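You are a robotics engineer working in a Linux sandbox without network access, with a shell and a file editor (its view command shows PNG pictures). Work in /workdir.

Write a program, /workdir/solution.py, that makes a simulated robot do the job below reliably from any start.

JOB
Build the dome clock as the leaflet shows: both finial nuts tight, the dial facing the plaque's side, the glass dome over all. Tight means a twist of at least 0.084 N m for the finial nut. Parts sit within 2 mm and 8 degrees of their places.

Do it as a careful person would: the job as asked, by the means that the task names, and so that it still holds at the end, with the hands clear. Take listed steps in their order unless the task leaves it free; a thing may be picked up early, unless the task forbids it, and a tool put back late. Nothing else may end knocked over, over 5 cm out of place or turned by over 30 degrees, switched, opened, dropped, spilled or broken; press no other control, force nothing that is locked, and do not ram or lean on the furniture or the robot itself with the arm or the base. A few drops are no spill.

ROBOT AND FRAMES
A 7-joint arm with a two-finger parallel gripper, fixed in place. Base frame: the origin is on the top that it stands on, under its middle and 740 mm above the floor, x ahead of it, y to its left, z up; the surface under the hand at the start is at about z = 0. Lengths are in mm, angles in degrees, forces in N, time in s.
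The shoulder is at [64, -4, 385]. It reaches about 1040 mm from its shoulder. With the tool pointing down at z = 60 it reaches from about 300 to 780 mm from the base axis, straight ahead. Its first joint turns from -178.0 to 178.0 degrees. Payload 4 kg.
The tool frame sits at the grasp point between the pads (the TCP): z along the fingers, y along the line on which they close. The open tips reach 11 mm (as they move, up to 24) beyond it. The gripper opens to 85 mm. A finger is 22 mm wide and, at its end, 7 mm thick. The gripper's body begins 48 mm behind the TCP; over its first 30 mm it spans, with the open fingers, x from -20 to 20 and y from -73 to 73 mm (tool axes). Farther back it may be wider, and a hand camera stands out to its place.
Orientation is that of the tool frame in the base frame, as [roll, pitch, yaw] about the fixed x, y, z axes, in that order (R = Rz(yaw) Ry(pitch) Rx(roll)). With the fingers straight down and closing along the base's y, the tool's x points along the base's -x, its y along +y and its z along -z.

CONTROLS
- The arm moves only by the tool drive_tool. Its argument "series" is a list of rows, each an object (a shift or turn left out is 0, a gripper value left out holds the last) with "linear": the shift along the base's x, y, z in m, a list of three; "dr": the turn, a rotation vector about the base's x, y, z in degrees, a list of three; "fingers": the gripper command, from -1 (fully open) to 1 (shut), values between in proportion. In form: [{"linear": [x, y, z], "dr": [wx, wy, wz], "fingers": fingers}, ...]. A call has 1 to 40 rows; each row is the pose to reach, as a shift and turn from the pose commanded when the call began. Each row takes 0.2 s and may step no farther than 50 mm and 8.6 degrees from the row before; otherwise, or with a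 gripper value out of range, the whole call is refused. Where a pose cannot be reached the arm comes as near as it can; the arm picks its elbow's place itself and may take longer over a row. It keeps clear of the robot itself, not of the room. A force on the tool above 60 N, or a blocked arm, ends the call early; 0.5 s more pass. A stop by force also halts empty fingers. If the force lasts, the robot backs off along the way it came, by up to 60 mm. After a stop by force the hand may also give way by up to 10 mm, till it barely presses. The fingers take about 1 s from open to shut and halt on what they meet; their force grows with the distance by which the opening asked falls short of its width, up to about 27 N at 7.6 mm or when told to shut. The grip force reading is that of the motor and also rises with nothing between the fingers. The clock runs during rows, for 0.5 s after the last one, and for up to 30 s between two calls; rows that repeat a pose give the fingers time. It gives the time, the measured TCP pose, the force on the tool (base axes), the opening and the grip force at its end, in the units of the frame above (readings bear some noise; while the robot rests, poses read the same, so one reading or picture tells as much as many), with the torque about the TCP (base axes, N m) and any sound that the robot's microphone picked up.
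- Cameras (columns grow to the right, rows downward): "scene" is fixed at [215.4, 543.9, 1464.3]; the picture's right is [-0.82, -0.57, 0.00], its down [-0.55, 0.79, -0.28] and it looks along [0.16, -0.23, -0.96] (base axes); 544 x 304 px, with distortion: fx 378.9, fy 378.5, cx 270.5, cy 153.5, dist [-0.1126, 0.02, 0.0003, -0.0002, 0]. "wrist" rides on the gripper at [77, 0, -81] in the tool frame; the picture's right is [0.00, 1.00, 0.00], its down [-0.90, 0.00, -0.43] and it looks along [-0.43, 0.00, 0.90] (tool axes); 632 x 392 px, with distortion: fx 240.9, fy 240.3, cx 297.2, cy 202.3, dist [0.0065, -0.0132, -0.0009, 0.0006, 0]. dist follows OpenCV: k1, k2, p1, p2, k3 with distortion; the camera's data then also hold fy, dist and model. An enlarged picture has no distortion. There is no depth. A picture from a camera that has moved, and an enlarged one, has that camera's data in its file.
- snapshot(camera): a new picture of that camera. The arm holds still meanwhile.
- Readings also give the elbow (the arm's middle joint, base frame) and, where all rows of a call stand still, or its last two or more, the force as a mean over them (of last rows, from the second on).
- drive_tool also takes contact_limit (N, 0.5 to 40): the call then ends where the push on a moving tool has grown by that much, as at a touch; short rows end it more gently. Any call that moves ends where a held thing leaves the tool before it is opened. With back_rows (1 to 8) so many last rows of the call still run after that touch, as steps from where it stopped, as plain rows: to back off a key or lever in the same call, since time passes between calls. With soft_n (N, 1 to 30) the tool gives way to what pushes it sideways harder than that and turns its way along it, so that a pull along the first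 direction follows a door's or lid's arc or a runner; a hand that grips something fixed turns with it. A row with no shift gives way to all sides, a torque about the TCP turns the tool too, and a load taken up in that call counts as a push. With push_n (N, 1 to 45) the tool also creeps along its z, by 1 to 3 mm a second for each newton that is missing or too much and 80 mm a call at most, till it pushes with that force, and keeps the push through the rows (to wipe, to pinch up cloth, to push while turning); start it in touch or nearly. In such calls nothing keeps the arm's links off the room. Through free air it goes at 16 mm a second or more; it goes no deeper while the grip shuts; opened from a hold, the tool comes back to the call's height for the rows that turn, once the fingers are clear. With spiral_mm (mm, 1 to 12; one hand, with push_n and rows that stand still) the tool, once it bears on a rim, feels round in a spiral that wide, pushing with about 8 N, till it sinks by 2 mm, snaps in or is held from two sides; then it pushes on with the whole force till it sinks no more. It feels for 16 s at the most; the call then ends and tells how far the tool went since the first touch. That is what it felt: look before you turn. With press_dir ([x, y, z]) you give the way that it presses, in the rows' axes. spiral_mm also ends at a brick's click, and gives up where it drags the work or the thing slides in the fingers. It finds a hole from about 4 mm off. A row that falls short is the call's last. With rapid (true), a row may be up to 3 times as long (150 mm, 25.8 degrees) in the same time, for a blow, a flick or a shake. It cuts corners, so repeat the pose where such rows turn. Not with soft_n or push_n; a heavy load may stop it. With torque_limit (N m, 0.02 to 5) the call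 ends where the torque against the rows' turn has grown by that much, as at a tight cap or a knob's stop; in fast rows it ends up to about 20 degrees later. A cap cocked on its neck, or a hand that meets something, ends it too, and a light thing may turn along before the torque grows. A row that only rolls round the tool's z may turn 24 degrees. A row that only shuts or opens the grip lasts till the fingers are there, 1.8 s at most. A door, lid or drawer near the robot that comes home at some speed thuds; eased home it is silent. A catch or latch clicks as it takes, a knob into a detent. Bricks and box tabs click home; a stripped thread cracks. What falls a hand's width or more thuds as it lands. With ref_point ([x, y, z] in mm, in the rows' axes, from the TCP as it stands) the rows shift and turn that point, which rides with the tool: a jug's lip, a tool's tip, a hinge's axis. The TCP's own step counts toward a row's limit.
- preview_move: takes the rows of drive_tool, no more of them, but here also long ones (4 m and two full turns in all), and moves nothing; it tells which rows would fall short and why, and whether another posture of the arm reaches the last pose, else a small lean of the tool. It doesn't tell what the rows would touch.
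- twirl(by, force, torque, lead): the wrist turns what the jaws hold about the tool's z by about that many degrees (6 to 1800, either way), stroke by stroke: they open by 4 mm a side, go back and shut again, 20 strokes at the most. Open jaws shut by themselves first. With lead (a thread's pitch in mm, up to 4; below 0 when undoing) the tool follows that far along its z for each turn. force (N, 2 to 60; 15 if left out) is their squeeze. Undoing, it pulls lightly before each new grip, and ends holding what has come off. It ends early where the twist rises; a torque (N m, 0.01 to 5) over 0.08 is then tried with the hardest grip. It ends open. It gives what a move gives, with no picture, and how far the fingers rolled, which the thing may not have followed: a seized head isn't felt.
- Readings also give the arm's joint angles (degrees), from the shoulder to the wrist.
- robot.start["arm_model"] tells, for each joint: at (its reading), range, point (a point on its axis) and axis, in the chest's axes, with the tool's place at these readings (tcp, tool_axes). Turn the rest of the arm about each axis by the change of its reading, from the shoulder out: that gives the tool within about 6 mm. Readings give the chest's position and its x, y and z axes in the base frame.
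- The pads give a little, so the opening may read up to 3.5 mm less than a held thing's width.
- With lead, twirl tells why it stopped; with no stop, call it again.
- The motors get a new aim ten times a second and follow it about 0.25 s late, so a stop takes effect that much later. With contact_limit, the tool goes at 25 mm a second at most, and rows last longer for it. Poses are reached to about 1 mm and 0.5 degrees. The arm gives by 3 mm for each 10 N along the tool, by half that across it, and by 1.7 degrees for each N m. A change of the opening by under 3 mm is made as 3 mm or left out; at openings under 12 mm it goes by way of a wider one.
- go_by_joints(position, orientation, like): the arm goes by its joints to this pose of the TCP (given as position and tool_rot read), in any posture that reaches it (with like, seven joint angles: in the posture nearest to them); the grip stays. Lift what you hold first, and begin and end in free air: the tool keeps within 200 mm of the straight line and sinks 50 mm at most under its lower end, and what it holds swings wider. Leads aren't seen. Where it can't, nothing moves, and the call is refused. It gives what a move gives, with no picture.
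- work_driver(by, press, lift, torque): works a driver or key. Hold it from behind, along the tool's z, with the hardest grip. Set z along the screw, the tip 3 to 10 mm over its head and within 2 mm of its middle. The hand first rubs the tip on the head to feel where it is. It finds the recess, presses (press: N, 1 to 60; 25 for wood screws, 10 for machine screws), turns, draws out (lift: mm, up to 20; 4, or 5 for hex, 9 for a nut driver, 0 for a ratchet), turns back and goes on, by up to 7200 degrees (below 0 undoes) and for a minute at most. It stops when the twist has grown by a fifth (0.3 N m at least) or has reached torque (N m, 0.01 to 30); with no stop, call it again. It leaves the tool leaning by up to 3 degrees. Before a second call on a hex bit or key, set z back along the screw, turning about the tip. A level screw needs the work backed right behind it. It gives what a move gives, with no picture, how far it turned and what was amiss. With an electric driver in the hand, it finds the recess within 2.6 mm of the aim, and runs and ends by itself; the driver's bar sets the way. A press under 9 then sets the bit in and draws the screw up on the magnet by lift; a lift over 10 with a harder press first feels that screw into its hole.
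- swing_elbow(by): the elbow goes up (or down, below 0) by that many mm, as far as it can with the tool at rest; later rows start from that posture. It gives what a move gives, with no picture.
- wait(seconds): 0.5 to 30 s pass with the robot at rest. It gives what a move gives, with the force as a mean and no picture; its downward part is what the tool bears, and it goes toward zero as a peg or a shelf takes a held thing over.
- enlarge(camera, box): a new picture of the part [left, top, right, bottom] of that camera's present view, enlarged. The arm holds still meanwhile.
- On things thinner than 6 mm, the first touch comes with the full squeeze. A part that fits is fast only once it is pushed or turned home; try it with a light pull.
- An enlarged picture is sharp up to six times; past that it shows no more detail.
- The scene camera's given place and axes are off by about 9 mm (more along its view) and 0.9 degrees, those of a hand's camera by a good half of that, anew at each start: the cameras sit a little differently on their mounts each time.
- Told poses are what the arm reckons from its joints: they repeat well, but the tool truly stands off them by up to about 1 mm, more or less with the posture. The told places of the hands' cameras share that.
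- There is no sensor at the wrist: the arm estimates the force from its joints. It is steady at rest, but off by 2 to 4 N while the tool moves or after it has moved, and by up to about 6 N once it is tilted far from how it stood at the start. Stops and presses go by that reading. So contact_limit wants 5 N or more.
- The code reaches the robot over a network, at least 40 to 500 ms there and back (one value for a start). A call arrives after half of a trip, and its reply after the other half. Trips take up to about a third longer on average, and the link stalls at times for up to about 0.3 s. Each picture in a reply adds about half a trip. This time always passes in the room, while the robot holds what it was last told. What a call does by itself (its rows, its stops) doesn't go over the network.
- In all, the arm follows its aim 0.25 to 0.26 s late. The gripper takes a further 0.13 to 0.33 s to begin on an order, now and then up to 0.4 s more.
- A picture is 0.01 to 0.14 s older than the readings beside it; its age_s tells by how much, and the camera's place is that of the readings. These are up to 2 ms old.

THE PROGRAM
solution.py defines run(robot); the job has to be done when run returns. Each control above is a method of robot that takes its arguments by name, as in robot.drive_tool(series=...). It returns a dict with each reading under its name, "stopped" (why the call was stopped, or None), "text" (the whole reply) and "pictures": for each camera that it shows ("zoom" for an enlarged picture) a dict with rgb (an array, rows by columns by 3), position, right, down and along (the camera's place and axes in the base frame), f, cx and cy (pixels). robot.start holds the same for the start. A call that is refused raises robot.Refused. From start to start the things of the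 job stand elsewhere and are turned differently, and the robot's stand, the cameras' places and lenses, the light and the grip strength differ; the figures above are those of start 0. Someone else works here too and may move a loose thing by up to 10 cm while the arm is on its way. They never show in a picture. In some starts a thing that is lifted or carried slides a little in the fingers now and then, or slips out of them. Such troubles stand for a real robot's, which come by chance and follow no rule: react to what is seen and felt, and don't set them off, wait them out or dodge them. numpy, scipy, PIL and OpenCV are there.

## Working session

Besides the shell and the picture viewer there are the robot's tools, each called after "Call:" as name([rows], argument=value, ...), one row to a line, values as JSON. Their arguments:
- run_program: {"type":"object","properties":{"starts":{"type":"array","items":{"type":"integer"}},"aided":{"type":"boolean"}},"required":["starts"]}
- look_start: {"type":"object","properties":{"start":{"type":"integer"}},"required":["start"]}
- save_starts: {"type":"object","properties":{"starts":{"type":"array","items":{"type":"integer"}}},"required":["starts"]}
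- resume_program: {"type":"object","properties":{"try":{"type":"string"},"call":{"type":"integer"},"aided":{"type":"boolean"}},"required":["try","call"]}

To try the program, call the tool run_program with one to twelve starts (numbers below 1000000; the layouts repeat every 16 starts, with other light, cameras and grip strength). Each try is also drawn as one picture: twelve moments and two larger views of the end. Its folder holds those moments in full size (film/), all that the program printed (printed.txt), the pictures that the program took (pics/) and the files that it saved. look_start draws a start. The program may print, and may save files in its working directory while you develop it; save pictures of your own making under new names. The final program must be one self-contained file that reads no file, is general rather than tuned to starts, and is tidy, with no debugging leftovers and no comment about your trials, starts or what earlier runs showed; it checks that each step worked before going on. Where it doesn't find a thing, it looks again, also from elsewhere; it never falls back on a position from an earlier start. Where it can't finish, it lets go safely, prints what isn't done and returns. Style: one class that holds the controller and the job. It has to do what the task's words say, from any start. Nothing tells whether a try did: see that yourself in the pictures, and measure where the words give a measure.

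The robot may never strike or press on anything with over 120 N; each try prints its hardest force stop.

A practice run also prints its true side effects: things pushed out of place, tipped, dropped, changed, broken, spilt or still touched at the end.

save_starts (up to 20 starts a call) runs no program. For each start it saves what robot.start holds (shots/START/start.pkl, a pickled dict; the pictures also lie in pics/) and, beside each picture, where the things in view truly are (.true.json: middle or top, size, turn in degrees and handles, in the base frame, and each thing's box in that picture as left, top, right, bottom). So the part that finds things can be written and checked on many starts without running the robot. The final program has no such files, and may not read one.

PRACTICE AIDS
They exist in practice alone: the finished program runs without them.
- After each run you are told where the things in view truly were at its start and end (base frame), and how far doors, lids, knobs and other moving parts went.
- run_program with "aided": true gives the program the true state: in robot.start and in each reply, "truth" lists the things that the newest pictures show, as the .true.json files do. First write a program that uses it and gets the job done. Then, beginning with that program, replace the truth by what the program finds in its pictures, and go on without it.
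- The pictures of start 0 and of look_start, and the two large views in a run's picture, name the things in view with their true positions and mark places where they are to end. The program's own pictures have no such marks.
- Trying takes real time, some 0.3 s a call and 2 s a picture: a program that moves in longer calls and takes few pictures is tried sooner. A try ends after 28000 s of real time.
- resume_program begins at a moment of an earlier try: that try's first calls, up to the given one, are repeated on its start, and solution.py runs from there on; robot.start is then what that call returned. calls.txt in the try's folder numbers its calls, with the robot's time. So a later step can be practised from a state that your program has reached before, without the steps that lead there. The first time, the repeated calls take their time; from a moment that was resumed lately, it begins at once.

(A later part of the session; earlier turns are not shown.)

View /workdir/runs/033_start182/film.png

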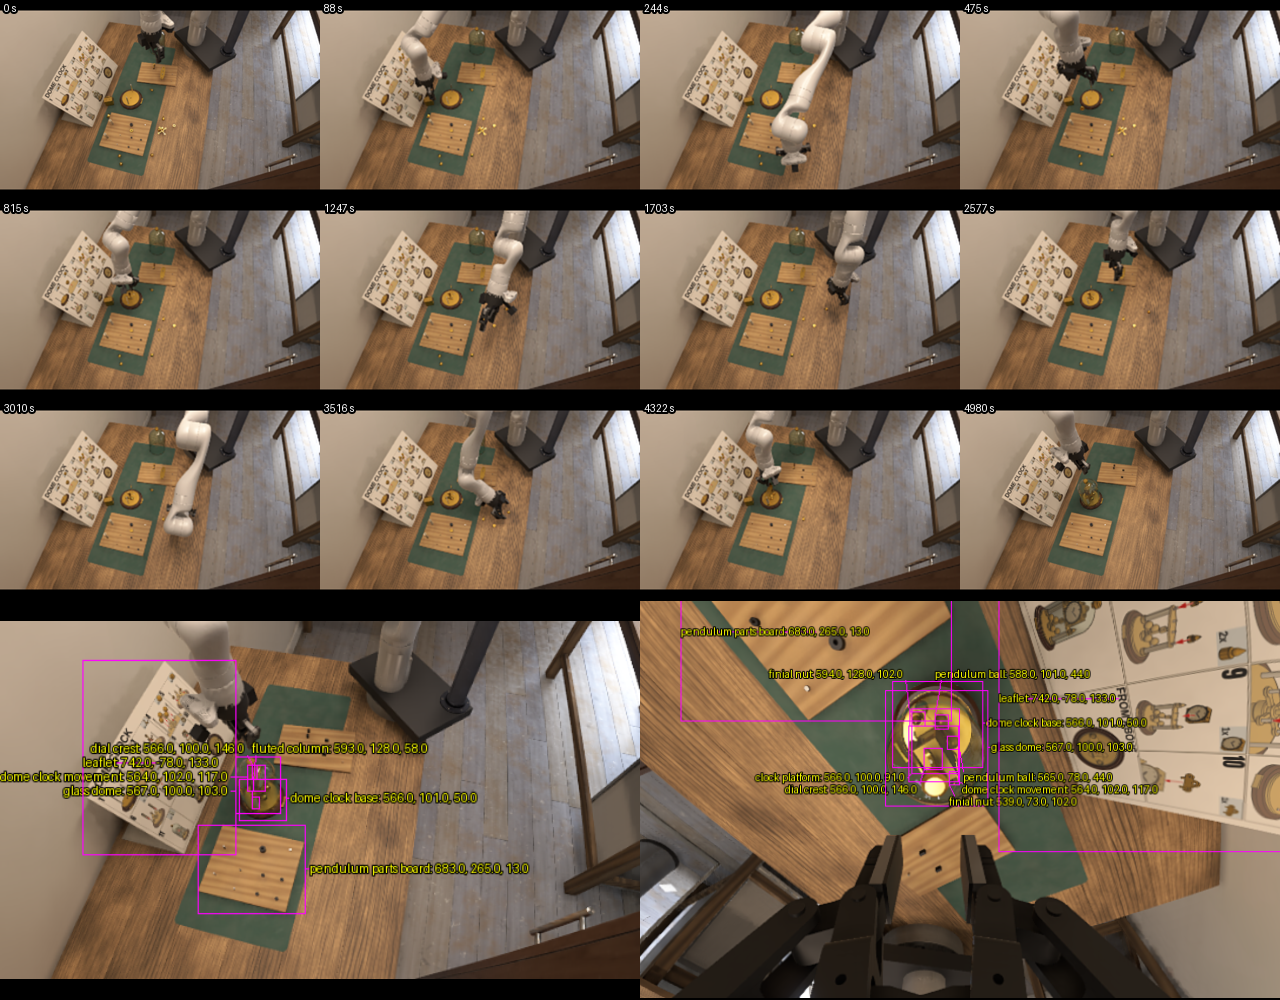

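Call:
run_program(starts=[178,184,185,186,187,188,189,190,191,192,193,194])

```text
start 178: the program ran to its end; ended at 3027 s after 1242 calls; force stops 0; side effects: none; picture: runs/034_start178/film.png
truly, at the start (base frame, mm): dome clock base middle [306.0, 370.0, 50.0], turned -166.0 degrees; guard cup middle [164.0, 508.0, 7.0], turned 140.0 degrees; pendulum carrier middle [122.0, 569.0, 29.0], turned -112.0 degrees; pendulum ball middle [447.0, 681.0, 17.0], turned -103.0 degrees; pendulum ball middle [126.0, 321.0, 8.0], turned -37.0 degrees; pendulum ball middle [398.0, 507.0, 17.0], turned 57.0 degrees; pendulum ball middle [161.0, 709.0, 8.0], turned -39.0 degrees; column plinth middle [195.0, 421.0, 5.0], turned 115.0 degrees; fluted column middle [424.0, 644.0, 37.0], turned -98.0 degrees; column plinth middle [443.0, 409.0, 5.0], turned 11.0 degrees; fluted column middle [413.0, 570.0, 37.0], turned -98.0 degrees; clock platform middle [284.0, 186.0, 25.0], turned -89.0 degrees; dome clock movement middle [427.0, 318.0, 27.0], turned 98.0 degrees; glass dome middle [327.0, -8.0, 89.0], turned 160.0 degrees; finial nut middle [152.0, 219.0, 7.0], turned -165.0 degrees; finial nut middle [167.0, 45.0, 7.0], turned 114.0 degrees
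truly, at the end (base frame, mm): dome clock base middle [306.0, 370.0, 50.0], turned -166.0 degrees; guard cup middle [307.0, 370.0, 27.0], turned 123.0 degrees; pendulum carrier middle [307.0, 370.0, 54.0], turned -165.0 degrees; pendulum ball middle [318.0, 389.0, 44.0], turned 150.0 degrees; pendulum ball middle [288.0, 381.0, 44.0], turned -78.0 degrees; column plinth middle [345.0, 379.0, 25.0], turned 112.0 degrees; fluted column middle [345.0, 379.0, 58.0], turned -68.0 degrees; column plinth middle [269.0, 360.0, 25.0], turned 105.0 degrees; fluted column middle [269.0, 360.0, 58.0], turned -98.0 degrees; clock platform middle [307.0, 369.0, 91.0], turned 14.0 degrees; dome clock movement middle [306.0, 372.0, 117.0], turned -165.0 degrees; dial crest middle [307.0, 369.0, 146.0], turned 15.0 degrees; glass dome middle [307.0, 369.0, 103.0], turned -140.0 degrees; finial nut middle [269.0, 360.0, 102.0], turned -19.0 degrees; finial nut middle [344.0, 379.0, 102.0], turned 10.0 degrees; leaflet middle [578.0, 375.0, 133.0], turned -91.0 degrees
The clock is built.

start 184: the program ran to its end; ended at 3117 s after 1497 calls; force stops 0; side effects: none; picture: runs/034_start184/film.png
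truly, at the start (base frame, mm): dome clock base middle [368.0, 58.0, 50.0], turned 134.0 degrees; guard cup middle [435.0, -56.0, 7.0], turned 99.0 degrees; pendulum carrier middle [689.0, 220.0, 27.0], turned 68.0 degrees; pendulum ball middle [605.0, 136.0, 17.0], turned -143.0 degrees; pendulum ball middle [482.0, -3.0, 8.0], turned 17.0 degrees; pendulum ball middle [501.0, 209.0, 17.0], turned 14.0 degrees; pendulum ball middle [723.0, 122.0, 8.0], turned -165.0 degrees; column plinth middle [346.0, 223.0, 5.0], turned 122.0 degrees; fluted column middle [668.0, 131.0, 37.0], turned -135.0 degrees; column plinth middle [738.0, 53.0, 5.0], turned -127.0 degrees; fluted column middle [615.0, 78.0, 37.0], turned -135.0 degrees; clock platform middle [286.0, -88.0, 25.0], turned -135.0 degrees; dome clock movement middle [395.0, -230.0, 27.0], turned 56.0 degrees; dial crest middle [298.0, -162.0, 27.0], turned -135.0 degrees; glass dome middle [141.0, -224.0, 89.0], turned 119.0 degrees; finial nut middle [299.0, 129.0, 7.0], turned -80.0 degrees
truly, at the end (base frame, mm): dome clock base middle [368.0, 59.0, 50.0], turned 134.0 degrees; pendulum ball middle [368.0, 36.0, 44.0], turned -86.0 degrees; pendulum ball middle [347.0, 58.0, 44.0], turned 0.0 degrees; pendulum ball middle [369.0, 80.0, 44.0], turned -141.0 degrees; column plinth middle [341.0, 86.0, 25.0], turned 109.0 degrees; fluted column middle [341.0, 86.0, 58.0], turned 88.0 degrees; clock platform middle [368.0, 58.0, 91.0], turned 134.0 degrees; dome clock movement middle [370.0, 59.0, 117.0], turned 134.0 degrees; dial crest middle [368.0, 57.0, 146.0], turned -46.0 degrees; glass dome middle [368.0, 59.0, 103.0], turned -166.0 degrees; finial nut middle [341.0, 86.0, 102.0], turned -9.0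 degrees; movement parts board middle [308.0, -110.0, 11.0], turned -135.0 degrees; pendulum parts board middle [577.0, 159.0, 13.0], turned -135.0 degrees; leaflet middle [636.0, -183.0, 133.0], turned -135.0 degrees
A mishap: the fluted column does not go on.
The clock is built.

start 185: the program ran to its end; ended at 3374 s after 1474 calls; force stops 0; side effects: none; picture: runs/034_start185/film.png
truly, at the start (base frame, mm): dome clock base middle [465.0, 194.0, 50.0], turned -137.0 degrees; guard cup middle [288.0, 357.0, 7.0], turned -43.0 degrees; pendulum carrier middle [642.0, 220.0, 27.0], turned -55.0 degrees; pendulum ball middle [524.0, 484.0, 8.0], turned -21.0 degrees; pendulum ball middle [351.0, 232.0, 8.0], turned -20.0 degrees; pendulum ball middle [605.0, 104.0, 8.0], turned 68.0 degrees; pendulum ball middle [483.0, 296.0, 8.0], turned -118.0 degrees; column plinth middle [577.0, 155.0, 5.0], turned -160.0 degrees; fluted column middle [730.0, 357.0, 37.0], turned -128.0 degrees; column plinth middle [734.0, 397.0, 14.0], turned 158.0 degrees; fluted column middle [684.0, 298.0, 37.0], turned -128.0 degrees; clock platform middle [333.0, 98.0, 25.0], turned -137.0 degrees; dome clock movement middle [442.0, -51.0, 15.0], turned 105.0 degrees; dial crest middle [342.0, 24.0, 27.0], turned -137.0 degrees; glass dome middle [251.0, -114.0, 89.0], turned 92.0 degrees; finial nut middle [367.0, 281.0, 7.0], turned 63.0 degrees
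truly, at the end (base frame, mm): dome clock base middle [465.0, 193.0, 50.0], turned -137.0 degrees; pendulum carrier middle [465.0, 192.0, 54.0], turned -48.0 degrees; pendulum ball middle [466.0, 214.0, 44.0], turned -48.0 degrees; pendulum ball middle [487.0, 191.0, 44.0], turned -105.0 degrees; pendulum ball middle [464.0, 170.0, 44.0], turned -83.0 degrees; fluted column middle [494.0, 219.0, 58.0], turned -24.0 degrees; column plinth middle [494.0, 219.0, 25.0], turned 140.0 degrees; fluted column middle [437.0, 166.0, 58.0], turned -131.0 degrees; clock platform middle [466.0, 193.0, 91.0], turned -137.0 degrees; dome clock movement middle [464.0, 194.0, 117.0], turned -137.0 degrees; dial crest middle [466.0, 192.0, 146.0], turned -137.0 degrees; glass dome middle [466.0, 192.0, 103.0], turned 137.0 degrees; finial nut middle [494.0, 219.0, 102.0], turned -78.0 degrees; movement parts board middle [353.0, 76.0, 11.0], turned -137.0 degrees; leaflet middle [671.0, -6.0, 133.0], turned -135.0 degrees; pendulum parts board middle [636.0, 374.0, 13.0], turned -129.0 degrees
The clock is built.

start 186: the program ran to its end; ended at 2914 s after 1454 calls; force stops 0; side effects: none; picture: runs/034_start186/film.png
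truly, at the start (base frame, mm): dome clock base middle [486.0, 269.0, 50.0], turned 0.0 degrees; guard cup middle [89.0, 344.0, 7.0], turned -58.0 degrees; pendulum carrier middle [534.0, 160.0, 29.0], turned -151.0 degrees; pendulum ball middle [318.0, 283.0, 17.0], turned 62.0 degrees; pendulum ball middle [478.0, 357.0, 8.0], turned 73.0 degrees; pendulum ball middle [376.0, 412.0, 17.0], turned 16.0 degrees; column plinth middle [368.0, 73.0, 5.0], turned 117.0 degrees; fluted column middle [246.0, 417.0, 37.0], turned -8.0 degrees; column plinth middle [278.0, 140.0, 5.0], turned 21.0 degrees; fluted column middle [320.0, 407.0, 37.0], turned -8.0 degrees; clock platform middle [663.0, 232.0, 25.0], turned 0.0 degrees; dome clock movement middle [736.0, 168.0, 36.0], turned -4.0 degrees; dial crest middle [707.0, 292.0, 27.0], turned 0.0 degrees; glass dome middle [855.0, 197.0, 89.0], turned 31.0 degrees; finial nut middle [685.0, 420.0, 7.0], turned -150.0 degrees; finial nut middle [575.0, 386.0, 7.0], turned 16.0 degrees
truly, at the end (base frame, mm): dome clock base middle [486.0, 268.0, 50.0], turned -1.0 degrees; pendulum carrier middle [487.0, 269.0, 54.0], turned -91.0 degrees; pendulum ball middle [472.0, 285.0, 44.0], turned -1.0 degrees; pendulum ball middle [503.0, 285.0, 44.0], turned -137.0 degrees; pendulum ball middle [471.0, 254.0, 44.0], turned -92.0 degrees; fluted column middle [447.0, 270.0, 58.0], turned -45.0 degrees; fluted column middle [525.0, 269.0, 58.0], turned -49.0 degrees; clock platform middle [487.0, 269.0, 91.0], turned -1.0 degrees; dome clock movement middle [487.0, 267.0, 117.0], turned -1.0 degrees; dial crest middle [487.0, 269.0, 146.0], turned -1.0 degrees; glass dome middle [487.0, 270.0, 103.0], turned 43.0 degrees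; finial nut middle [448.0, 270.0, 102.0], turned 51.0 degrees; finial nut middle [525.0, 268.0, 102.0], turned -167.0 degrees; movement parts board middle [663.0, 262.0, 11.0], turned 0.0 degrees; pendulum parts board middle [279.0, 327.0, 13.0], turned -8.0 degrees; leaflet middle [480.0, 579.0, 133.0], turned 0.0 degrees
A mishap: the finial nut does not go on.
The clock is built.

start 187: the program ran to its end; ended at 3709 s after 1739 calls; force stops 0; side effects: none; picture: runs/034_start187/film.png
truly, at the start (base frame, mm): dome clock base middle [507.0, 145.0, 50.0], turned -120.0 degrees; guard cup middle [491.0, 307.0, 10.0], turned -58.0 degrees; pendulum carrier middle [327.0, 297.0, 29.0], turned 43.0 degrees; pendulum ball middle [485.0, 390.0, 8.0], turned 54.0 degrees; pendulum ball middle [544.0, 484.0, 8.0], turned -158.0 degrees; pendulum ball middle [694.0, 277.0, 17.0], turned 50.0 degrees; column plinth middle [645.0, 500.0, 5.0], turned -144.0 degrees; fluted column middle [704.0, 308.0, 37.0], turned -135.0 degrees; column plinth middle [643.0, 294.0, 14.0], turned 16.0 degrees; fluted column middle [650.0, 255.0, 37.0], turned -135.0 degrees; clock platform middle [322.0, 88.0, 25.0], turned -135.0 degrees; dome clock movement middle [461.0, -30.0, 15.0], turned 27.0 degrees; dial crest middle [333.0, 15.0, 27.0], turned -135.0 degrees; glass dome middle [276.0, -157.0, 89.0], turned -56.0 degrees; finial nut middle [441.0, 407.0, 7.0], turned -120.0 degrees; finial nut middle [242.0, 168.0, 7.0], turned -15.0 degrees
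truly, at the end (base frame, mm): dome clock base middle [507.0, 143.0, 50.0], turned -119.0 degrees; pendulum ball middle [529.0, 148.0, 44.0], turned -6.0 degrees; pendulum ball middle [503.0, 164.0, 44.0], turned 114.0 degrees; pendulum ball middle [515.0, 121.0, 44.0], turned -28.0 degrees; column plinth middle [527.0, 177.0, 25.0], turned -120.0 degrees; fluted column middle [527.0, 177.0, 58.0], turned -171.0 degrees; clock platform middle [508.0, 143.0, 91.0], turned -119.0 degrees; dome clock movement middle [506.0, 144.0, 117.0], turned -119.0 degrees; dial crest middle [508.0, 143.0, 146.0], turned -119.0 degrees; glass dome middle [508.0, 142.0, 103.0], turned 4.0 degrees; finial nut middle [527.0, 177.0, 102.0], turned 168.0 degrees; leaflet middle [682.0, 13.0, 133.0], turned -134.0 degrees; movement parts board middle [343.0, 67.0, 11.0], turned -135.0 degrees; pendulum parts board middle [612.0, 336.0, 13.0], turned -135.0 degrees
A mishap: the pendulum ball slipped out of the fingers.
A mishap: the fluted column does not go on.
The clock is built.

start 188: the program ran to its end; ended at 2863 s after 1403 calls; force stops 0; side effects: none; picture: runs/034_start188/film.png
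truly, at the start (base frame, mm): dome clock base middle [259.0, 412.0, 50.0], turned -169.0 degrees; guard cup middle [94.0, 404.0, 7.0], turned 142.0 degrees; pendulum carrier middle [116.0, 346.0, 29.0], turned -80.0 degrees; pendulum ball middle [419.0, 541.0, 8.0], turned -24.0 degrees; pendulum ball middle [326.0, 625.0, 17.0], turned 73.0 degrees; pendulum ball middle [146.0, 486.0, 8.0], turned 152.0 degrees; pendulum ball middle [274.0, 754.0, 8.0], turned 105.0 degrees; column plinth middle [369.0, 373.0, 5.0], turned -174.0 degrees; fluted column middle [367.0, 658.0, 37.0], turned -85.0 degrees; column plinth middle [452.0, 655.0, 5.0], turned -137.0 degrees; fluted column middle [373.0, 584.0, 37.0], turned -85.0 degrees; clock platform middle [265.0, 240.0, 25.0], turned -90.0 degrees; dome clock movement middle [458.0, 151.0, 27.0], turned 165.0 degrees; dial crest middle [325.0, 196.0, 27.0], turned -90.0 degrees; glass dome middle [226.0, 40.0, 89.0], turned -74.0 degrees; finial nut middle [143.0, 428.0, 7.0], turned 48.0 degrees
truly, at the end (base frame, mm): dome clock base middle [260.0, 412.0, 50.0], turned -170.0 degrees; guard cup middle [260.0, 411.0, 27.0], turned 120.0 degrees; pendulum carrier middle [260.0, 411.0, 54.0], turned -80.0 degrees; pendulum ball middle [272.0, 429.0, 44.0], turned -12.0 degrees; pendulum ball middle [242.0, 423.0, 44.0], turned -129.0 degrees; column plinth middle [222.0, 404.0, 25.0], turned -126.0 degrees; fluted column middle [299.0, 418.0, 58.0], turned -74.0 degrees; column plinth middle [298.0, 417.0, 25.0], turned -180.0 degrees; fluted column middle [222.0, 404.0, 58.0], turned -60.0 degrees; clock platform middle [260.0, 411.0, 91.0], turned 10.0 degrees; dome clock movement middle [260.0, 413.0,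 117.0], turned -171.0 degrees; dial crest middle [260.0, 411.0, 146.0], turned 9.0 degrees; glass dome middle [261.0, 410.0, 103.0], turned -14.0 degrees; finial nut middle [222.0, 404.0, 102.0], turned -124.0 degrees; finial nut middle [299.0, 418.0, 102.0], turned 0.0 degrees; movement parts board middle [295.0, 240.0, 11.0], turned -90.0 degrees
The clock is built.

start 189: the program ran to its end; ended at 2561 s after 1255 calls; force stops 0; side effects: none; picture: runs/034_start189/film.png
truly, at the start (base frame, mm): dome clock base middle [470.0, 214.0, 50.0], turned -4.0 degrees; guard cup middle [367.0, -43.0, 7.0], turned 6.0 degrees; pendulum carrier middle [506.0, 324.0, 29.0], turned -94.0 degrees; pendulum ball middle [294.0, 234.0, 17.0], turned 86.0 degrees; pendulum ball middle [272.0, 321.0, 8.0], turned 53.0 degrees; pendulum ball middle [468.0, 107.0, 8.0], turned -162.0 degrees; column plinth middle [513.0, 7.0, 5.0], turned 45.0 degrees; fluted column middle [235.0, 280.0, 37.0], turned 0.0 degrees; fluted column middle [310.0, 280.0, 37.0], turned 0.0 degrees; clock platform middle [667.0, 171.0, 25.0], turned 2.0 degrees; dome clock movement middle [665.0, -18.0, 27.0], turned -13.0 degrees; dial crest middle [710.0, 232.0, 27.0], turned 2.0 degrees; glass dome middle [824.0, 207.0, 89.0], turned 8.0 degrees; finial nut middle [454.0, 5.0, 7.0], turned 18.0 degrees; finial nut middle [812.0, 378.0, 7.0], turned 93.0 degrees; movement parts board middle [666.0, 201.0, 11.0], turned 2.0 degrees
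truly, at the end (base frame, mm): dome clock base middle [470.0, 214.0, 50.0], turned -5.0 degrees; guard cup middle [471.0, 214.0, 27.0], turned 20.0 degrees; pendulum carrier middle [471.0, 214.0, 54.0], turned -95.0 degrees; pendulum ball middle [454.0, 200.0, 44.0], turned 132.0 degrees; pendulum ball middle [485.0, 198.0, 44.0], turned 101.0 degrees; pendulum ball middle [457.0, 231.0, 44.0], turned 27.0 degrees; pendulum ball middle [487.0, 228.0, 44.0], turned -80.0 degrees; column plinth middle [509.0, 212.0, 25.0], turned 133.0 degrees; fluted column middle [432.0, 218.0, 58.0], turned -30.0 degrees; fluted column middle [509.0, 212.0, 58.0], turned -14.0 degrees; clock platform middle [470.0, 215.0, 91.0], turned -5.0 degrees; dome clock movement middle [470.0, 212.0, 117.0], turned -5.0 degrees; dial crest middle [469.0, 215.0, 146.0], turned -4.0 degrees; glass dome middle [471.0, 215.0, 103.0], turned 23.0 degrees; finial nut middle [509.0, 212.0, 102.0], turned -44.0 degrees; finial nut middle [431.0, 218.0, 102.0], turned -170.0 degrees
A mishap: the pendulum ball is no longer where it was.
The clock is built.

start 190: the program ran to its end; ended at 2819 s after 1413 calls; force stops 0; side effects: none; picture: runs/034_start190/film.png
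truly, at the start (base frame, mm): dome clock base middle [569.0, 95.0, 50.0], turned -164.0 degrees; guard cup middle [414.0, 230.0, 7.0], turned 52.0 degrees; pendulum carrier middle [359.0, 173.0, 29.0], turned -88.0 degrees; pendulum ball middle [554.0, 396.0, 8.0], turned -121.0 degrees; pendulum ball middle [602.0, 344.0, 17.0], turned 83.0 degrees; pendulum ball middle [492.0, 273.0, 8.0], turned 74.0 degrees; pendulum ball middle [615.0, -34.0, 8.0], turned -153.0 degrees; column plinth middle [844.0, 244.0, 5.0], turned -66.0 degrees; fluted column middle [773.0, 245.0, 37.0], turned -142.0 degrees; column plinth middle [803.0, 300.0, 9.0], turned -99.0 degrees; fluted column middle [714.0, 199.0, 37.0], turned -142.0 degrees; clock platform middle [392.0, 18.0, 25.0], turned -135.0 degrees; dome clock movement middle [375.0, -172.0, 27.0], turned -125.0 degrees; dial crest middle [404.0, -56.0, 27.0], turned -135.0 degrees; glass dome middle [251.0, -135.0, 89.0], turned -120.0 degrees; finial nut middle [285.0, 113.0, 7.0], turned -48.0 degrees
truly, at the end (base frame, mm): dome clock base middle [570.0, 95.0, 50.0], turned -164.0 degrees; guard cup middle [570.0, 95.0, 27.0], turned 37.0 degrees; pendulum carrier middle [571.0, 95.0, 54.0], turned -164.0 degrees; pendulum ball middle [551.0, 105.0, 44.0], turned 176.0 degrees; pendulum ball middle [590.0, 84.0, 44.0], turned 83.0 degrees; pendulum ball middle [581.0, 114.0, 44.0], turned 13.0 degrees; pendulum ball middle [560.0, 76.0, 44.0], turned 98.0 degrees; fluted column middle [608.0, 105.0, 58.0], turned -71.0 degrees; column plinth middle [533.0, 84.0, 25.0], turned 29.0 degrees; fluted column middle [532.0, 83.0, 58.0], turned -151.0 degrees; clock platform middle [570.0, 94.0, 91.0], turned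 16.0 degrees; dome clock movement middle [570.0, 97.0, 117.0], turned -164.0 degrees; dial crest middle [571.0, 94.0, 146.0], turned 16.0 degrees; glass dome middle [570.0, 94.0, 103.0], turned -75.0 degrees; finial nut middle [608.0, 105.0, 102.0], turned -52.0 degrees; finial nut middle [533.0, 84.0, 102.0], turned 50.0 degrees
A mishap: the crest does not go on.
The clock is built.

start 191: the program ran to its end; ended at 2573 s after 1208 calls; force stops 0; side effects: none; picture: runs/034_start191/film.png
truly, at the start (base frame, mm): dome clock base middle [455.0, 37.0, 50.0], turned -131.0 degrees; guard cup middle [660.0, 72.0, 7.0], turned -49.0 degrees; pendulum carrier middle [579.0, 267.0, 36.0], turned -2.0 degrees; pendulum ball middle [557.0, 380.0, 8.0], turned 106.0 degrees; pendulum ball middle [499.0, 168.0, 8.0], turned 46.0 degrees; pendulum ball middle [579.0, -2.0, 8.0], turned 80.0 degrees; pendulum ball middle [587.0, -48.0, 8.0], turned 49.0 degrees; column plinth middle [524.0, -34.0, 5.0], turned 80.0 degrees; fluted column middle [679.0, 239.0, 37.0], turned -119.0 degrees; column plinth middle [506.0, 258.0, 14.0], turned 67.0 degrees; fluted column middle [642.0, 174.0, 37.0], turned -119.0 degrees; clock platform middle [322.0, -53.0, 25.0], turned -135.0 degrees; dome clock movement middle [363.0, 182.0, 27.0], turned -168.0 degrees; dial crest middle [333.0, -127.0, 27.0], turned -135.0 degrees; glass dome middle [228.0, -219.0, 89.0], turned 61.0 degrees; finial nut middle [381.0, -257.0, 7.0], turned -6.0 degrees
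truly, at the end (base frame, mm): dome clock base middle [455.0, 37.0, 50.0], turned -132.0 degrees; guard cup middle [455.0, 37.0, 27.0], turned -48.0 degrees; pendulum carrier middle [455.0, 37.0, 54.0], turned -42.0 degrees; pendulum ball middle [477.0, 38.0, 44.0], turned 15.0 degrees; pendulum ball middle [456.0, 15.0, 44.0], turned 93.0 degrees; column plinth middle [429.0, 8.0, 25.0], turned 58.0 degrees; fluted column middle [482.0, 66.0, 58.0], turned -105.0 degrees; column plinth middle [481.0, 66.0, 25.0], turned 1.0 degrees; fluted column middle [429.0, 8.0, 58.0], turned -167.0 degrees; clock platform middle [456.0, 37.0, 91.0], turned -132.0 degrees; dome clock movement middle [454.0, 39.0, 117.0], turned -132.0 degrees; dial crest middle [455.0, 37.0, 146.0], turned -132.0 degrees; glass dome middle [455.0, 37.0, 103.0], turned 121.0 degrees; finial nut middle [481.0, 66.0, 102.0], turned 73.0 degrees; finial nut middle [429.0, 8.0, 102.0], turned 127.0 degrees; movement parts board middle [343.0, -74.0, 11.0], turned -135.0 degrees
A mishap: the movement is no longer where it was.
The clock is built.

start 192: the program ran to its end; ended at 2872 s after 1391 calls; force stops 0; side effects: none; picture: runs/034_start192/film.png
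truly, at the start (base frame, mm): dome clock base middle [486.0, 109.0, 50.0], turned -45.0 degrees; guard cup middle [626.0, 142.0, 7.0], turned 10.0 degrees; pendulum carrier middle [629.0, 357.0, 38.0], turned 113.0 degrees; pendulum ball middle [706.0, 404.0, 8.0], turned -39.0 degrees; pendulum ball middle [370.0, 238.0, 8.0], turned 60.0 degrees; pendulum ball middle [523.0, 470.0, 8.0], turned 22.0 degrees; pendulum ball middle [471.0, 386.0, 8.0], turned 162.0 degrees; column plinth middle [440.0, 239.0, 5.0], turned 80.0 degrees; fluted column middle [668.0, 272.0, 37.0], turned -135.0 degrees; column plinth middle [407.0, 194.0, 5.0], turned 137.0 degrees; fluted column middle [615.0, 219.0, 37.0], turned -135.0 degrees; clock platform middle [295.0, 51.0, 25.0], turned -135.0 degrees; dome clock movement middle [300.0, 298.0, 27.0], turned -152.0 degrees; dial crest middle [307.0, -22.0, 27.0], turned -135.0 degrees; glass dome middle [304.0, -209.0, 89.0], turned -170.0 degrees; finial nut middle [453.0, -45.0, 7.0], turned -30.0 degrees
truly, at the end (base frame, mm): dome clock base middle [486.0, 109.0, 50.0], turned -45.0 degrees; guard cup middle [487.0, 110.0, 27.0], turned 26.0 degrees; pendulum carrier middle [487.0, 109.0, 54.0], turned 135.0 degrees; pendulum ball middle [509.0, 109.0, 44.0], turned -91.0 degrees; pendulum ball middle [487.0, 132.0, 44.0], turned 42.0 degrees; column plinth middle [459.0, 137.0, 25.0], turned 74.0 degrees; fluted column middle [459.0, 137.0, 58.0], turned -137.0 degrees; column plinth middle [515.0, 82.0, 25.0], turned 154.0 degrees; fluted column middle [515.0, 82.0, 58.0], turned -150.0 degrees; clock platform middle [487.0, 110.0, 91.0], turned 135.0 degrees; dome clock movement middle [486.0, 108.0, 117.0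], turned -45.0 degrees; dial crest middle [488.0, 110.0, 146.0], turned -45.0 degrees; glass dome middle [487.0, 110.0, 103.0], turned -110.0 degrees; finial nut middle [515.0, 82.0, 102.0], turned 75.0 degrees; finial nut middle [459.0, 137.0, 102.0], turned -50.0 degrees; leaflet middle [635.0, -41.0, 133.0], turned -135.0 degrees
A mishap: the pendulum ball is no longer where it was.
The clock is built.

start 193: the program ran to its end; ended at 2723 s after 1379 calls; force stops 0; side effects: none; picture: runs/034_start193/film.png
truly, at the start (base frame, mm): dome clock base middle [339.0, 341.0, 50.0], turned 123.0 degrees; guard cup middle [468.0, 553.0, 7.0], turned -38.0 degrees; pendulum carrier middle [703.0, 446.0, 29.0], turned 104.0 degrees; pendulum ball middle [742.0, 409.0, 8.0], turned -85.0 degrees; pendulum ball middle [621.0, 322.0, 17.0], turned -40.0 degrees; pendulum ball middle [489.0, 156.0, 8.0], turned 143.0 degrees; pendulum ball middle [551.0, 238.0, 8.0], turned 32.0 degrees; column plinth middle [513.0, 200.0, 5.0], turned -85.0 degrees; fluted column middle [671.0, 342.0, 37.0], turned -136.0 degrees; column plinth middle [460.0, 289.0, 5.0], turned 43.0 degrees; fluted column middle [617.0, 289.0, 37.0], turned -136.0 degrees; clock platform middle [268.0, 146.0, 25.0], turned -135.0 degrees; dome clock movement middle [430.0, 52.0, 30.0], turned 134.0 degrees; dial crest middle [279.0, 72.0, 27.0], turned -135.0 degrees; glass dome middle [241.0, -60.0, 89.0], turned -136.0 degrees; finial nut middle [442.0, 166.0, 7.0], turned 138.0 degrees
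truly, at the end (base frame, mm): dome clock base middle [339.0, 340.0, 50.0], turned 123.0 degrees; guard cup middle [339.0, 340.0, 27.0], turned -35.0 degrees; pendulum carrier middle [339.0, 339.0, 54.0], turned 123.0 degrees; pendulum ball middle [344.0, 361.0, 44.0], turned -75.0 degrees; pendulum ball middle [334.0, 318.0, 44.0], turned -15.0 degrees; pendulum ball middle [360.0, 334.0, 44.0], turned 74.0 degrees; pendulum ball middle [318.0, 345.0, 44.0], turned -118.0 degrees; fluted column middle [360.0, 307.0, 58.0], turned -119.0 degrees; column plinth middle [318.0, 373.0, 25.0], turned 42.0 degrees; fluted column middle [317.0, 372.0, 58.0], turned -50.0 degrees; clock platform middle [339.0, 340.0, 91.0], turned -57.0 degrees; dome clock movement middle [341.0, 341.0, 117.0], turned 123.0 degrees; dial crest middle [339.0, 339.0, 146.0], turned 122.0 degrees; glass dome middle [339.0, 339.0, 103.0], turned -117.0 degrees; finial nut middle [317.0, 373.0, 102.0], turned -114.0 degrees; movement parts board middle [289.0, 125.0, 11.0], turned -135.0 degrees
A mishap: the platform slipped out of the fingers.
A mishap: the finial nut slipped out of the fingers.
The clock is built.

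start 194: the program ran to its end; ended at 3053 s after 1396 calls; force stops 0; side effects: none; picture: runs/034_start194/film.png
truly, at the start (base frame, mm): dome clock base middle [306.0, 370.0, 50.0], turned -166.0 degrees; guard cup middle [164.0, 508.0, 7.0], turned 140.0 degrees; pendulum carrier middle [122.0, 569.0, 29.0], turned -112.0 degrees; pendulum ball middle [126.0, 321.0, 8.0], turned -37.0 degrees; pendulum ball middle [398.0, 507.0, 17.0], turned 57.0 degrees; pendulum ball middle [161.0, 709.0, 8.0], turned -39.0 degrees; column plinth middle [195.0, 421.0, 5.0], turned 115.0 degrees; fluted column middle [424.0, 644.0, 37.0], turned -98.0 degrees; column plinth middle [443.0, 409.0, 5.0], turned 11.0 degrees; fluted column middle [413.0, 570.0, 37.0], turned -98.0 degrees; clock platform middle [284.0, 186.0, 25.0], turned -89.0 degrees; dome clock movement middle [427.0, 318.0, 27.0], turned 98.0 degrees; glass dome middle [327.0, -8.0, 89.0], turned 160.0 degrees; finial nut middle [152.0, 219.0, 7.0], turned -165.0 degrees; finial nut middle [167.0, 45.0, 7.0], turned 114.0 degrees
truly, at the end (base frame, mm): dome clock base middle [306.0, 368.0, 50.0], turned -165.0 degrees; pendulum ball middle [324.0, 355.0, 44.0], turned 46.0 degrees; pendulum ball middle [317.0, 385.0, 44.0], turned -11.0 degrees; pendulum ball middle [287.0, 378.0, 44.0], turned -164.0 degrees; column plinth middle [344.0, 377.0, 25.0], turned -73.0 degrees; fluted column middle [343.0, 377.0, 58.0], turned 134.0 degrees; clock platform middle [306.0, 367.0, 91.0], turned 15.0 degrees; dome clock movement middle [305.0, 369.0, 117.0], turned -165.0 degrees; dial crest middle [306.0, 367.0, 146.0], turned 15.0 degrees; glass dome middle [307.0,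 367.0, 103.0], turned -140.0 degrees; finial nut middle [344.0, 377.0, 102.0], turned -56.0 degrees; leaflet middle [578.0, 375.0, 133.0], turned -91.0 degrees; movement parts board middle [314.0, 186.0, 11.0], turned -89.0 degrees; pendulum parts board middle [334.0, 612.0, 13.0], turned -98.0 degrees
The clock is built.
```

```bash
cd /workdir && sed -n 1,135p dev/p2.py
```

```text
# ---------------------------------------------------------------------------------------- things

ROD, PIN_CIRCLE, PLATE_TOP, BOARD_TOP = 39.05, 22.0, 19.5, 9.0
OVER, FACING = turn(X, 180), turn(X, 90)
SIDES = (1, -1)


class Kind:
    """A kind of thing. Its origin lies on its axis, where it sits on the part below it.

    period: the turn about its axis that leaves it unchanged; 0 if it is round.
    holds: where the pads take it, as (point, bearing of the closing axis, width, depths of the fingertips).
    rests: the attitudes in which to look for it, as (tilt, turn about its own axis).
    paint: for those of its solids that don't have its colour, how far they differ: 0 if uncertain, -1 if plainly.
    host, entry: the kind of part that guides it to its seat, and from how far above the seat.
    drops: from how high above its seat it may be let go.
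    settles: the tilt from which it still comes to stand upright when it is let go.
    """

    def __init__(self, name, shape, period=0, holds=(), rests=((0, 0),), colour="brass", paint=(),
                 host=None, entry=0.0, drops=(0.7, 3), settles=5.0):
        self.name, self.shape, self.period, self.holds, self.rests = name, shape, period, holds, rests
        self.colour, self.paint = colour, dict(paint)
        self.host, self.entry, self.drops, self.settles = host, entry, drops, settles

    def nearest(self, goal, T):
        """Of the poses that its symmetry makes equal to a goal, the one nearest to pose T."""
        spin = bearing((inverse(goal) @ swing(T[:3, 2], goal[:3, 2]) @ T)[:3, 0])
        return goal @ turn(Z, spin - wrap(spin, self.period) if self.period else spin)

    def variants(self, T):
        """Poses that its symmetry makes equal to pose T, among them those with a level y axis."""
        if not self.period:
            T = frame(Z if abs(T[2, 2]) < 0.999 else X, T[:3, 2], T[:3, 3])
        return [T @ turn(Z, spin) for spin in range(0, 360, self.period or 15)]


def tilts(*angles, spins=(0,)):
    return [(0, 0)] + [(tilt, spin) for tilt in angles for spin in spins]


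def pin(radius, low, high, x=0.0, y=0.0, bevel=0.9):
    return lathe((radius, low), (radius, high - bevel), (radius - bevel, high), at=shift(x, y, 0), sides=20)


BASE = Kind("base", model(
    [lathe((64, 0), (64, 7), (58.1, 13.4), sides=72), lathe((49.3, 13.4), (49.3, 17.3), (47.75, PLATE_TOP), sides=72),
     pin(4, PLATE_TOP, 23.4), block(-17.1, 17.1, -65.7, -60, 0.6, 9)]
    + [pin(2.5, PLATE_TOP, 98.7, s * ROD, bevel=1.2) for s in SIDES]), 360)
CUP = Kind("guard cup", model(
    [lathe((10, 0), (10, 5)), lathe((12, 5), (12, 11.6), (11, 12.8))],
    [bore(shift(0, 0, 12.8), 2.75, 1.3, 1), bore(OVER, 4.3, 0.8)]),
    holds=[(8.3 * Z, 90, 23.5, (4.5, 3, 2))], rests=tilts(25, 45, 68, 90, 115, 150, 180),
    host=BASE, entry=3.9, drops=[0.7], settles=35)
CARRIER = Kind("pendulum carrier", model(
    [lathe((1.7, 0), (2.5, 0.9), (2.5, 38)), lathe((7, 8), (7, 11.3), (5.5, 12.9)), pin(1.6, 51.8, 58, bevel=0.4),
     lathe((4.5, 37.8), (6.25, 39.3), (6.25, 50), (4.5, 51.8))]
    + [carry(turn(Z, a), solid) for a in (45, 135, 225, 315) for solid in (
        block(0, PIN_CIRCLE, -2.05, 2.05, 8.1, 10.4), pin(1.8, 10.6, 19.3, PIN_CIRCLE),
        lathe((4.95, 8), (4.95, 10.6), at=shift(PIN_CIRCLE, 0, 0), sides=24))]), 90,
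    holds=[(44.5 * Z, spin, 12, (7, 4)) for spin in range(0, 90, 15)], rests=tilts(22, 45, 70, 90, 112, spins=(0, 45)),
    host=CUP, entry=8.0, settles=25)
BALL = Kind("pendulum ball", model(
    [lathe(*[(8.5 * np.sin(t), 7.5 - 8.5 * np.cos(t)) for t in np.linspace(0.49, 3.07, 18)])], [bore(OVER, 2.1, 0.8)]),
    holds=[(7.5 * Z, 90, 16, (4.5, 3, 2))], host=CARRIER, entry=8.7, drops=(2.5, 4), settles=10)
PLINTH = Kind("column plinth", model(
    [lathe((7.25, 0), (8.8, 1.7), (8.8, 8.3), (7.25, 10))], [bore(shift(0, 0, 10), 2.8, 0.9), bore(OVER, 2.8, 0.9)]),
    holds=[(5 * Z, 90, 16.5, (3.3, 2, 1))], rests=tilts(25, 46, 68, 90),
    host=BASE, entry=79.2, drops=(0.7, 3, 6, 9), settles=35)
COLUMN = Kind("fluted column", model(
    [lathe((5.87, 0), (5.87, 55.9)), lathe((6.25, 2.8), (6.25, 53.1))], [bore(shift(0, 0, 55.9), 2.8), bore(OVER, 2.8)]),
    holds=[(45 * Z, 90, 12, (10, 3.5, 2))], rests=tilts(15, 30, 45, 60, 75, 90), colour="ivory",
    host=BASE, entry=69.2, drops=(0.7, 3, 6, 9))
PLATFORM = Kind("platform", model(
    [prism([(s * (ROD + 8.05 * np.cos(t)), 8.05 * np.sin(t)) for s in SIDES for t in np.linspace(-1.31, 1.31, 11)]
           + [(s * 19.2, k * 13.05) for s in SIDES for k in SIDES], 0, 4)] + [pin(2, 4, 11.8, s * 12) for s in SIDES],
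    [bore(shift(s * ROD, 0, 2) @ T @ shift(0, 0, 2), 2.75) for s in SIDES for T in (np.eye(4), OVER)]), 180,
    holds=[(2 * Z, 90, 26, (5, 0.5))], rests=tilts(15, spins=(0, 90)) + [(90, 90), (150, 90)],
    host=BASE, entry=13.2, drops=(0.7, 3, 6, 9), settles=60)
NUT = Kind("finial nut", model(
    [lathe((6.4, 0), (7.15, 0.8), (7.15, 10.3), (6.4, 11.1)), lathe((3, 11.1), (3, 13.3)),
     lathe((3.4, 13.3), (5, 14.2), (4.5, 17.2), (0.3, 25.3))], [bore(OVER, 2.75, 0.9)]),
    holds=[(5.5 * Z, 90, 13.5, (3.8, 2.5, 1.5))], rests=tilts(65, 90, 115), host=PLATFORM, entry=9.2, settles=25)
MOVEMENT = Kind("movement", model(
    [block(-22, 22, -12, 12, 0, 50), lathe((26, 13.5), (26, 16.3), at=shift(0, 0, 28.2) @ FACING, sides=48)],
    [bore(shift(s * 10, 0, 50), 1.95) for s in SIDES] + [bore(shift(s * 12, 0, 0) @ OVER, 2.25) for s in SIDES]
    + [window(shift(s * 22, 0, 26) @ turn(Y, s * 90), 16, 10.4) for s in SIDES]
    + [bore(shift(0, -16.3, 28.2) @ FACING, 24.6, owner=1)]), 360,
    holds=[(46 * Z, side, 44, (13, 8, 4)) for side in (0, 180)]
    + [(30 * Z - 2.15 * Y, side, 28.3, (7, 1)) for side in (90, 270)],
    rests=tilts(22, 68, 88, 110, spins=(0, 90, 180, 270)) + [(180, 0)], paint={1: -0.3},
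    host=PLATFORM, entry=7.8, settles=15)
CREST = Kind("crest", model(
    [prism([(s * x, z) for s in SIDES for x, z in ((17, 0), (17, 4.8), (6.3, 12.5))], -2.05, 2.05, FACING),
     lathe((6.5, -1.98), (6.5, 1.98), at=shift(0, 0, 13) @ FACING)]
    + [lathe((5.05, -1.98), (5.05, 1.98), at=shift(s * 14, 0, 5) @ FACING) for s in SIDES]
    + [lathe((0.9, -6), (1.65, -5.2), (1.65, 0), at=shift(s * 10, 0, 0), sides=16) for s in SIDES],
    [bore(shift(x, 0, z) @ turn(X, s * 90) @ shift(0, 0, 2.1), r) for s in SIDES
     for x, z, r in ((0, 13, 3), (14, 5, 2), (-14, 5, 2))]), 180,
    holds=[(11 * Z, 90, 4, (5,)), (5 * Z, 0, 38, (3.5, 0.5))],
    rests=[(90, 90), (70, 90), (110, 90), (125, 0), (145, 0), (165, 0)],
    host=MOVEMENT, entry=6.0, drops=(0.7, 3, 3.9, 4.6), settles=0)
DOME = Kind("glass dome", model(
    [lathe((5.7, 154), (5.7, 163.5)), lathe((9.6, 163.5), (10.9, 164.8), (10.9, 174.4), (8, 177.8))],
    glass=[lathe((51, 2.7), *[(51 * np.cos(t), 107 + 49 * np.sin(t)) for t in np.linspace(0, 1.45, 9)], sides=48),
           lathe((53.4, 0), (53.4, 2.7), sides=48)], grain=5),
    holds=[(169.5 * Z, 90, 21.5, (7,))], host=BASE, entry=146.0)
LEFT_BOARD = Kind("pendulum board", model(
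    [block(-94.5, 94.5, -114.5, 114.5, 0, BOARD_TOP), pin(8, 9, 21, 47, -14.5), pin(3.7, 9, 12, 64.8, -84.5)]
    + [solid for x in (-69.3, -19.3) for solid in [pin(2.3, 9, 16, x, 26)] + [
        part for y in (-34.5, -84.5) for part in (pin(4.5, 9, 15, x, y), pin(1.7, 15, 22, x, y))]], grain=3.5), 360)
RIGHT_BOARD = Kind("movement board", model(
    [block(-74.5, 74.5, -114.5, 114.5, 0, BOARD_TOP)] + [pin(2.2, 9, 16, x, -89) for x in (-45.5, 4.5)]
    + [block(x - 3, x + 3, -38, -22, 9, 19) for x in (-27, 25)] + [pin(4, 9, 20, x, 29.7) for x in (33.3, 53.3)],
    grain=3.5), 360)
LEAFLET = Kind("leaflet", model(
    [prism([(0, 0), (0, 3.3), (151, 266), (193, 0)], -212, 212, frame(Y, X))], grain=7), 360)
STAND = Kind("stand", model(
    [lathe((111, 0), (111, 70)), block(-95, 122, -134, 217, 66, 101), lathe((36, 100), (36, 700), at=shift(-50, 165, 0)),
     lathe((46, 100), (46, 440), at=shift(60, 0, 0))], grain=6))
HOLDERS = [(LEFT_BOARD, COLUMN, shift(-45.7, 85.5, 9)), (LEFT_BOARD, COLUMN, shift(29.3, 85.5, 9)),
           (RIGHT_BOARD, PLATFORM, shift(-0.9, -29.8, 19)), (RIGHT_BOARD, CREST, shift(43.3, 29.7, 20.1))]
PEDESTAL = np.array([47, -14.5, 21 - BOARD_TOP])  # the widest post of the pendulum board, and its height
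BOARDS = (LEFT_BOARD, RIGHT_BOARD)
STEPS = ([(CUP, shift(0, 0, 19.5)), (CARRIER, shift(0, 0, 24.7))]
         + [(BALL, turn(Z, a) @ shift(PIN_CIRCLE, 0, 35.3)) for a in (45, 225, 135, 315)]
         + [(part, shift(s * ROD, 0, z)) for part, z in ((PLINTH, 19.5), (COLUMN, 29.5)) for s in SIDES]
         + [(PLATFORM, shift(0, 0, 85.5))] + [(NUT, shift(s * ROD, 0, 89.5)) for s in SIDES]
         + [(MOVEMENT, shift(0, 0, 89.5)), (CREST, shift(0, 0, 139.5)), (DOME, shift(0, 0, 13.7))])


# --------------------------------------------------------------------------------- hand and arm

SHOULDER = np.array([60.0, 0.0, 384.8])
```

```bash
cd /workdir && ls pics | head -80; ls runs/034_start194/film runs/034_start194/pics | head -30; ls runs/034_start194/pics | tail -12; du -sh runs; df -h /workdir | tail -1
```

```text
leaf.png
scenes0.png
scenes1.png
t.png
t2.png
t3.png
runs/034_start194/film:
00_0s.png
01_72s.png
02_138s.png
03_282s.png
04_545s.png
05_748s.png
06_1027s.png
07_1263s.png
08_1727s.png
09_2360s.png
10_2620s.png
11_3053s.png

runs/034_start194/pics:
000_scene.json
000_scene.png
000_wrist.json
000_wrist.png
001_zoom.json
001_zoom.png
002_zoom.json
002_zoom.png
007_zoom.json
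007_zoom.png
013_zoom.json
013_zoom.png
018_zoom.json
018_zoom.png
022_zoom.json
983_zoom.json
983_zoom.png
988_zoom.json
988_zoom.png
991_zoom.json
991_zoom.png
992_zoom.json
992_zoom.png
994_zoom.json
994_zoom.png
995_zoom.json
995_zoom.png
18G	runs
/dev/vda        252G   20G   63G  24% /
```

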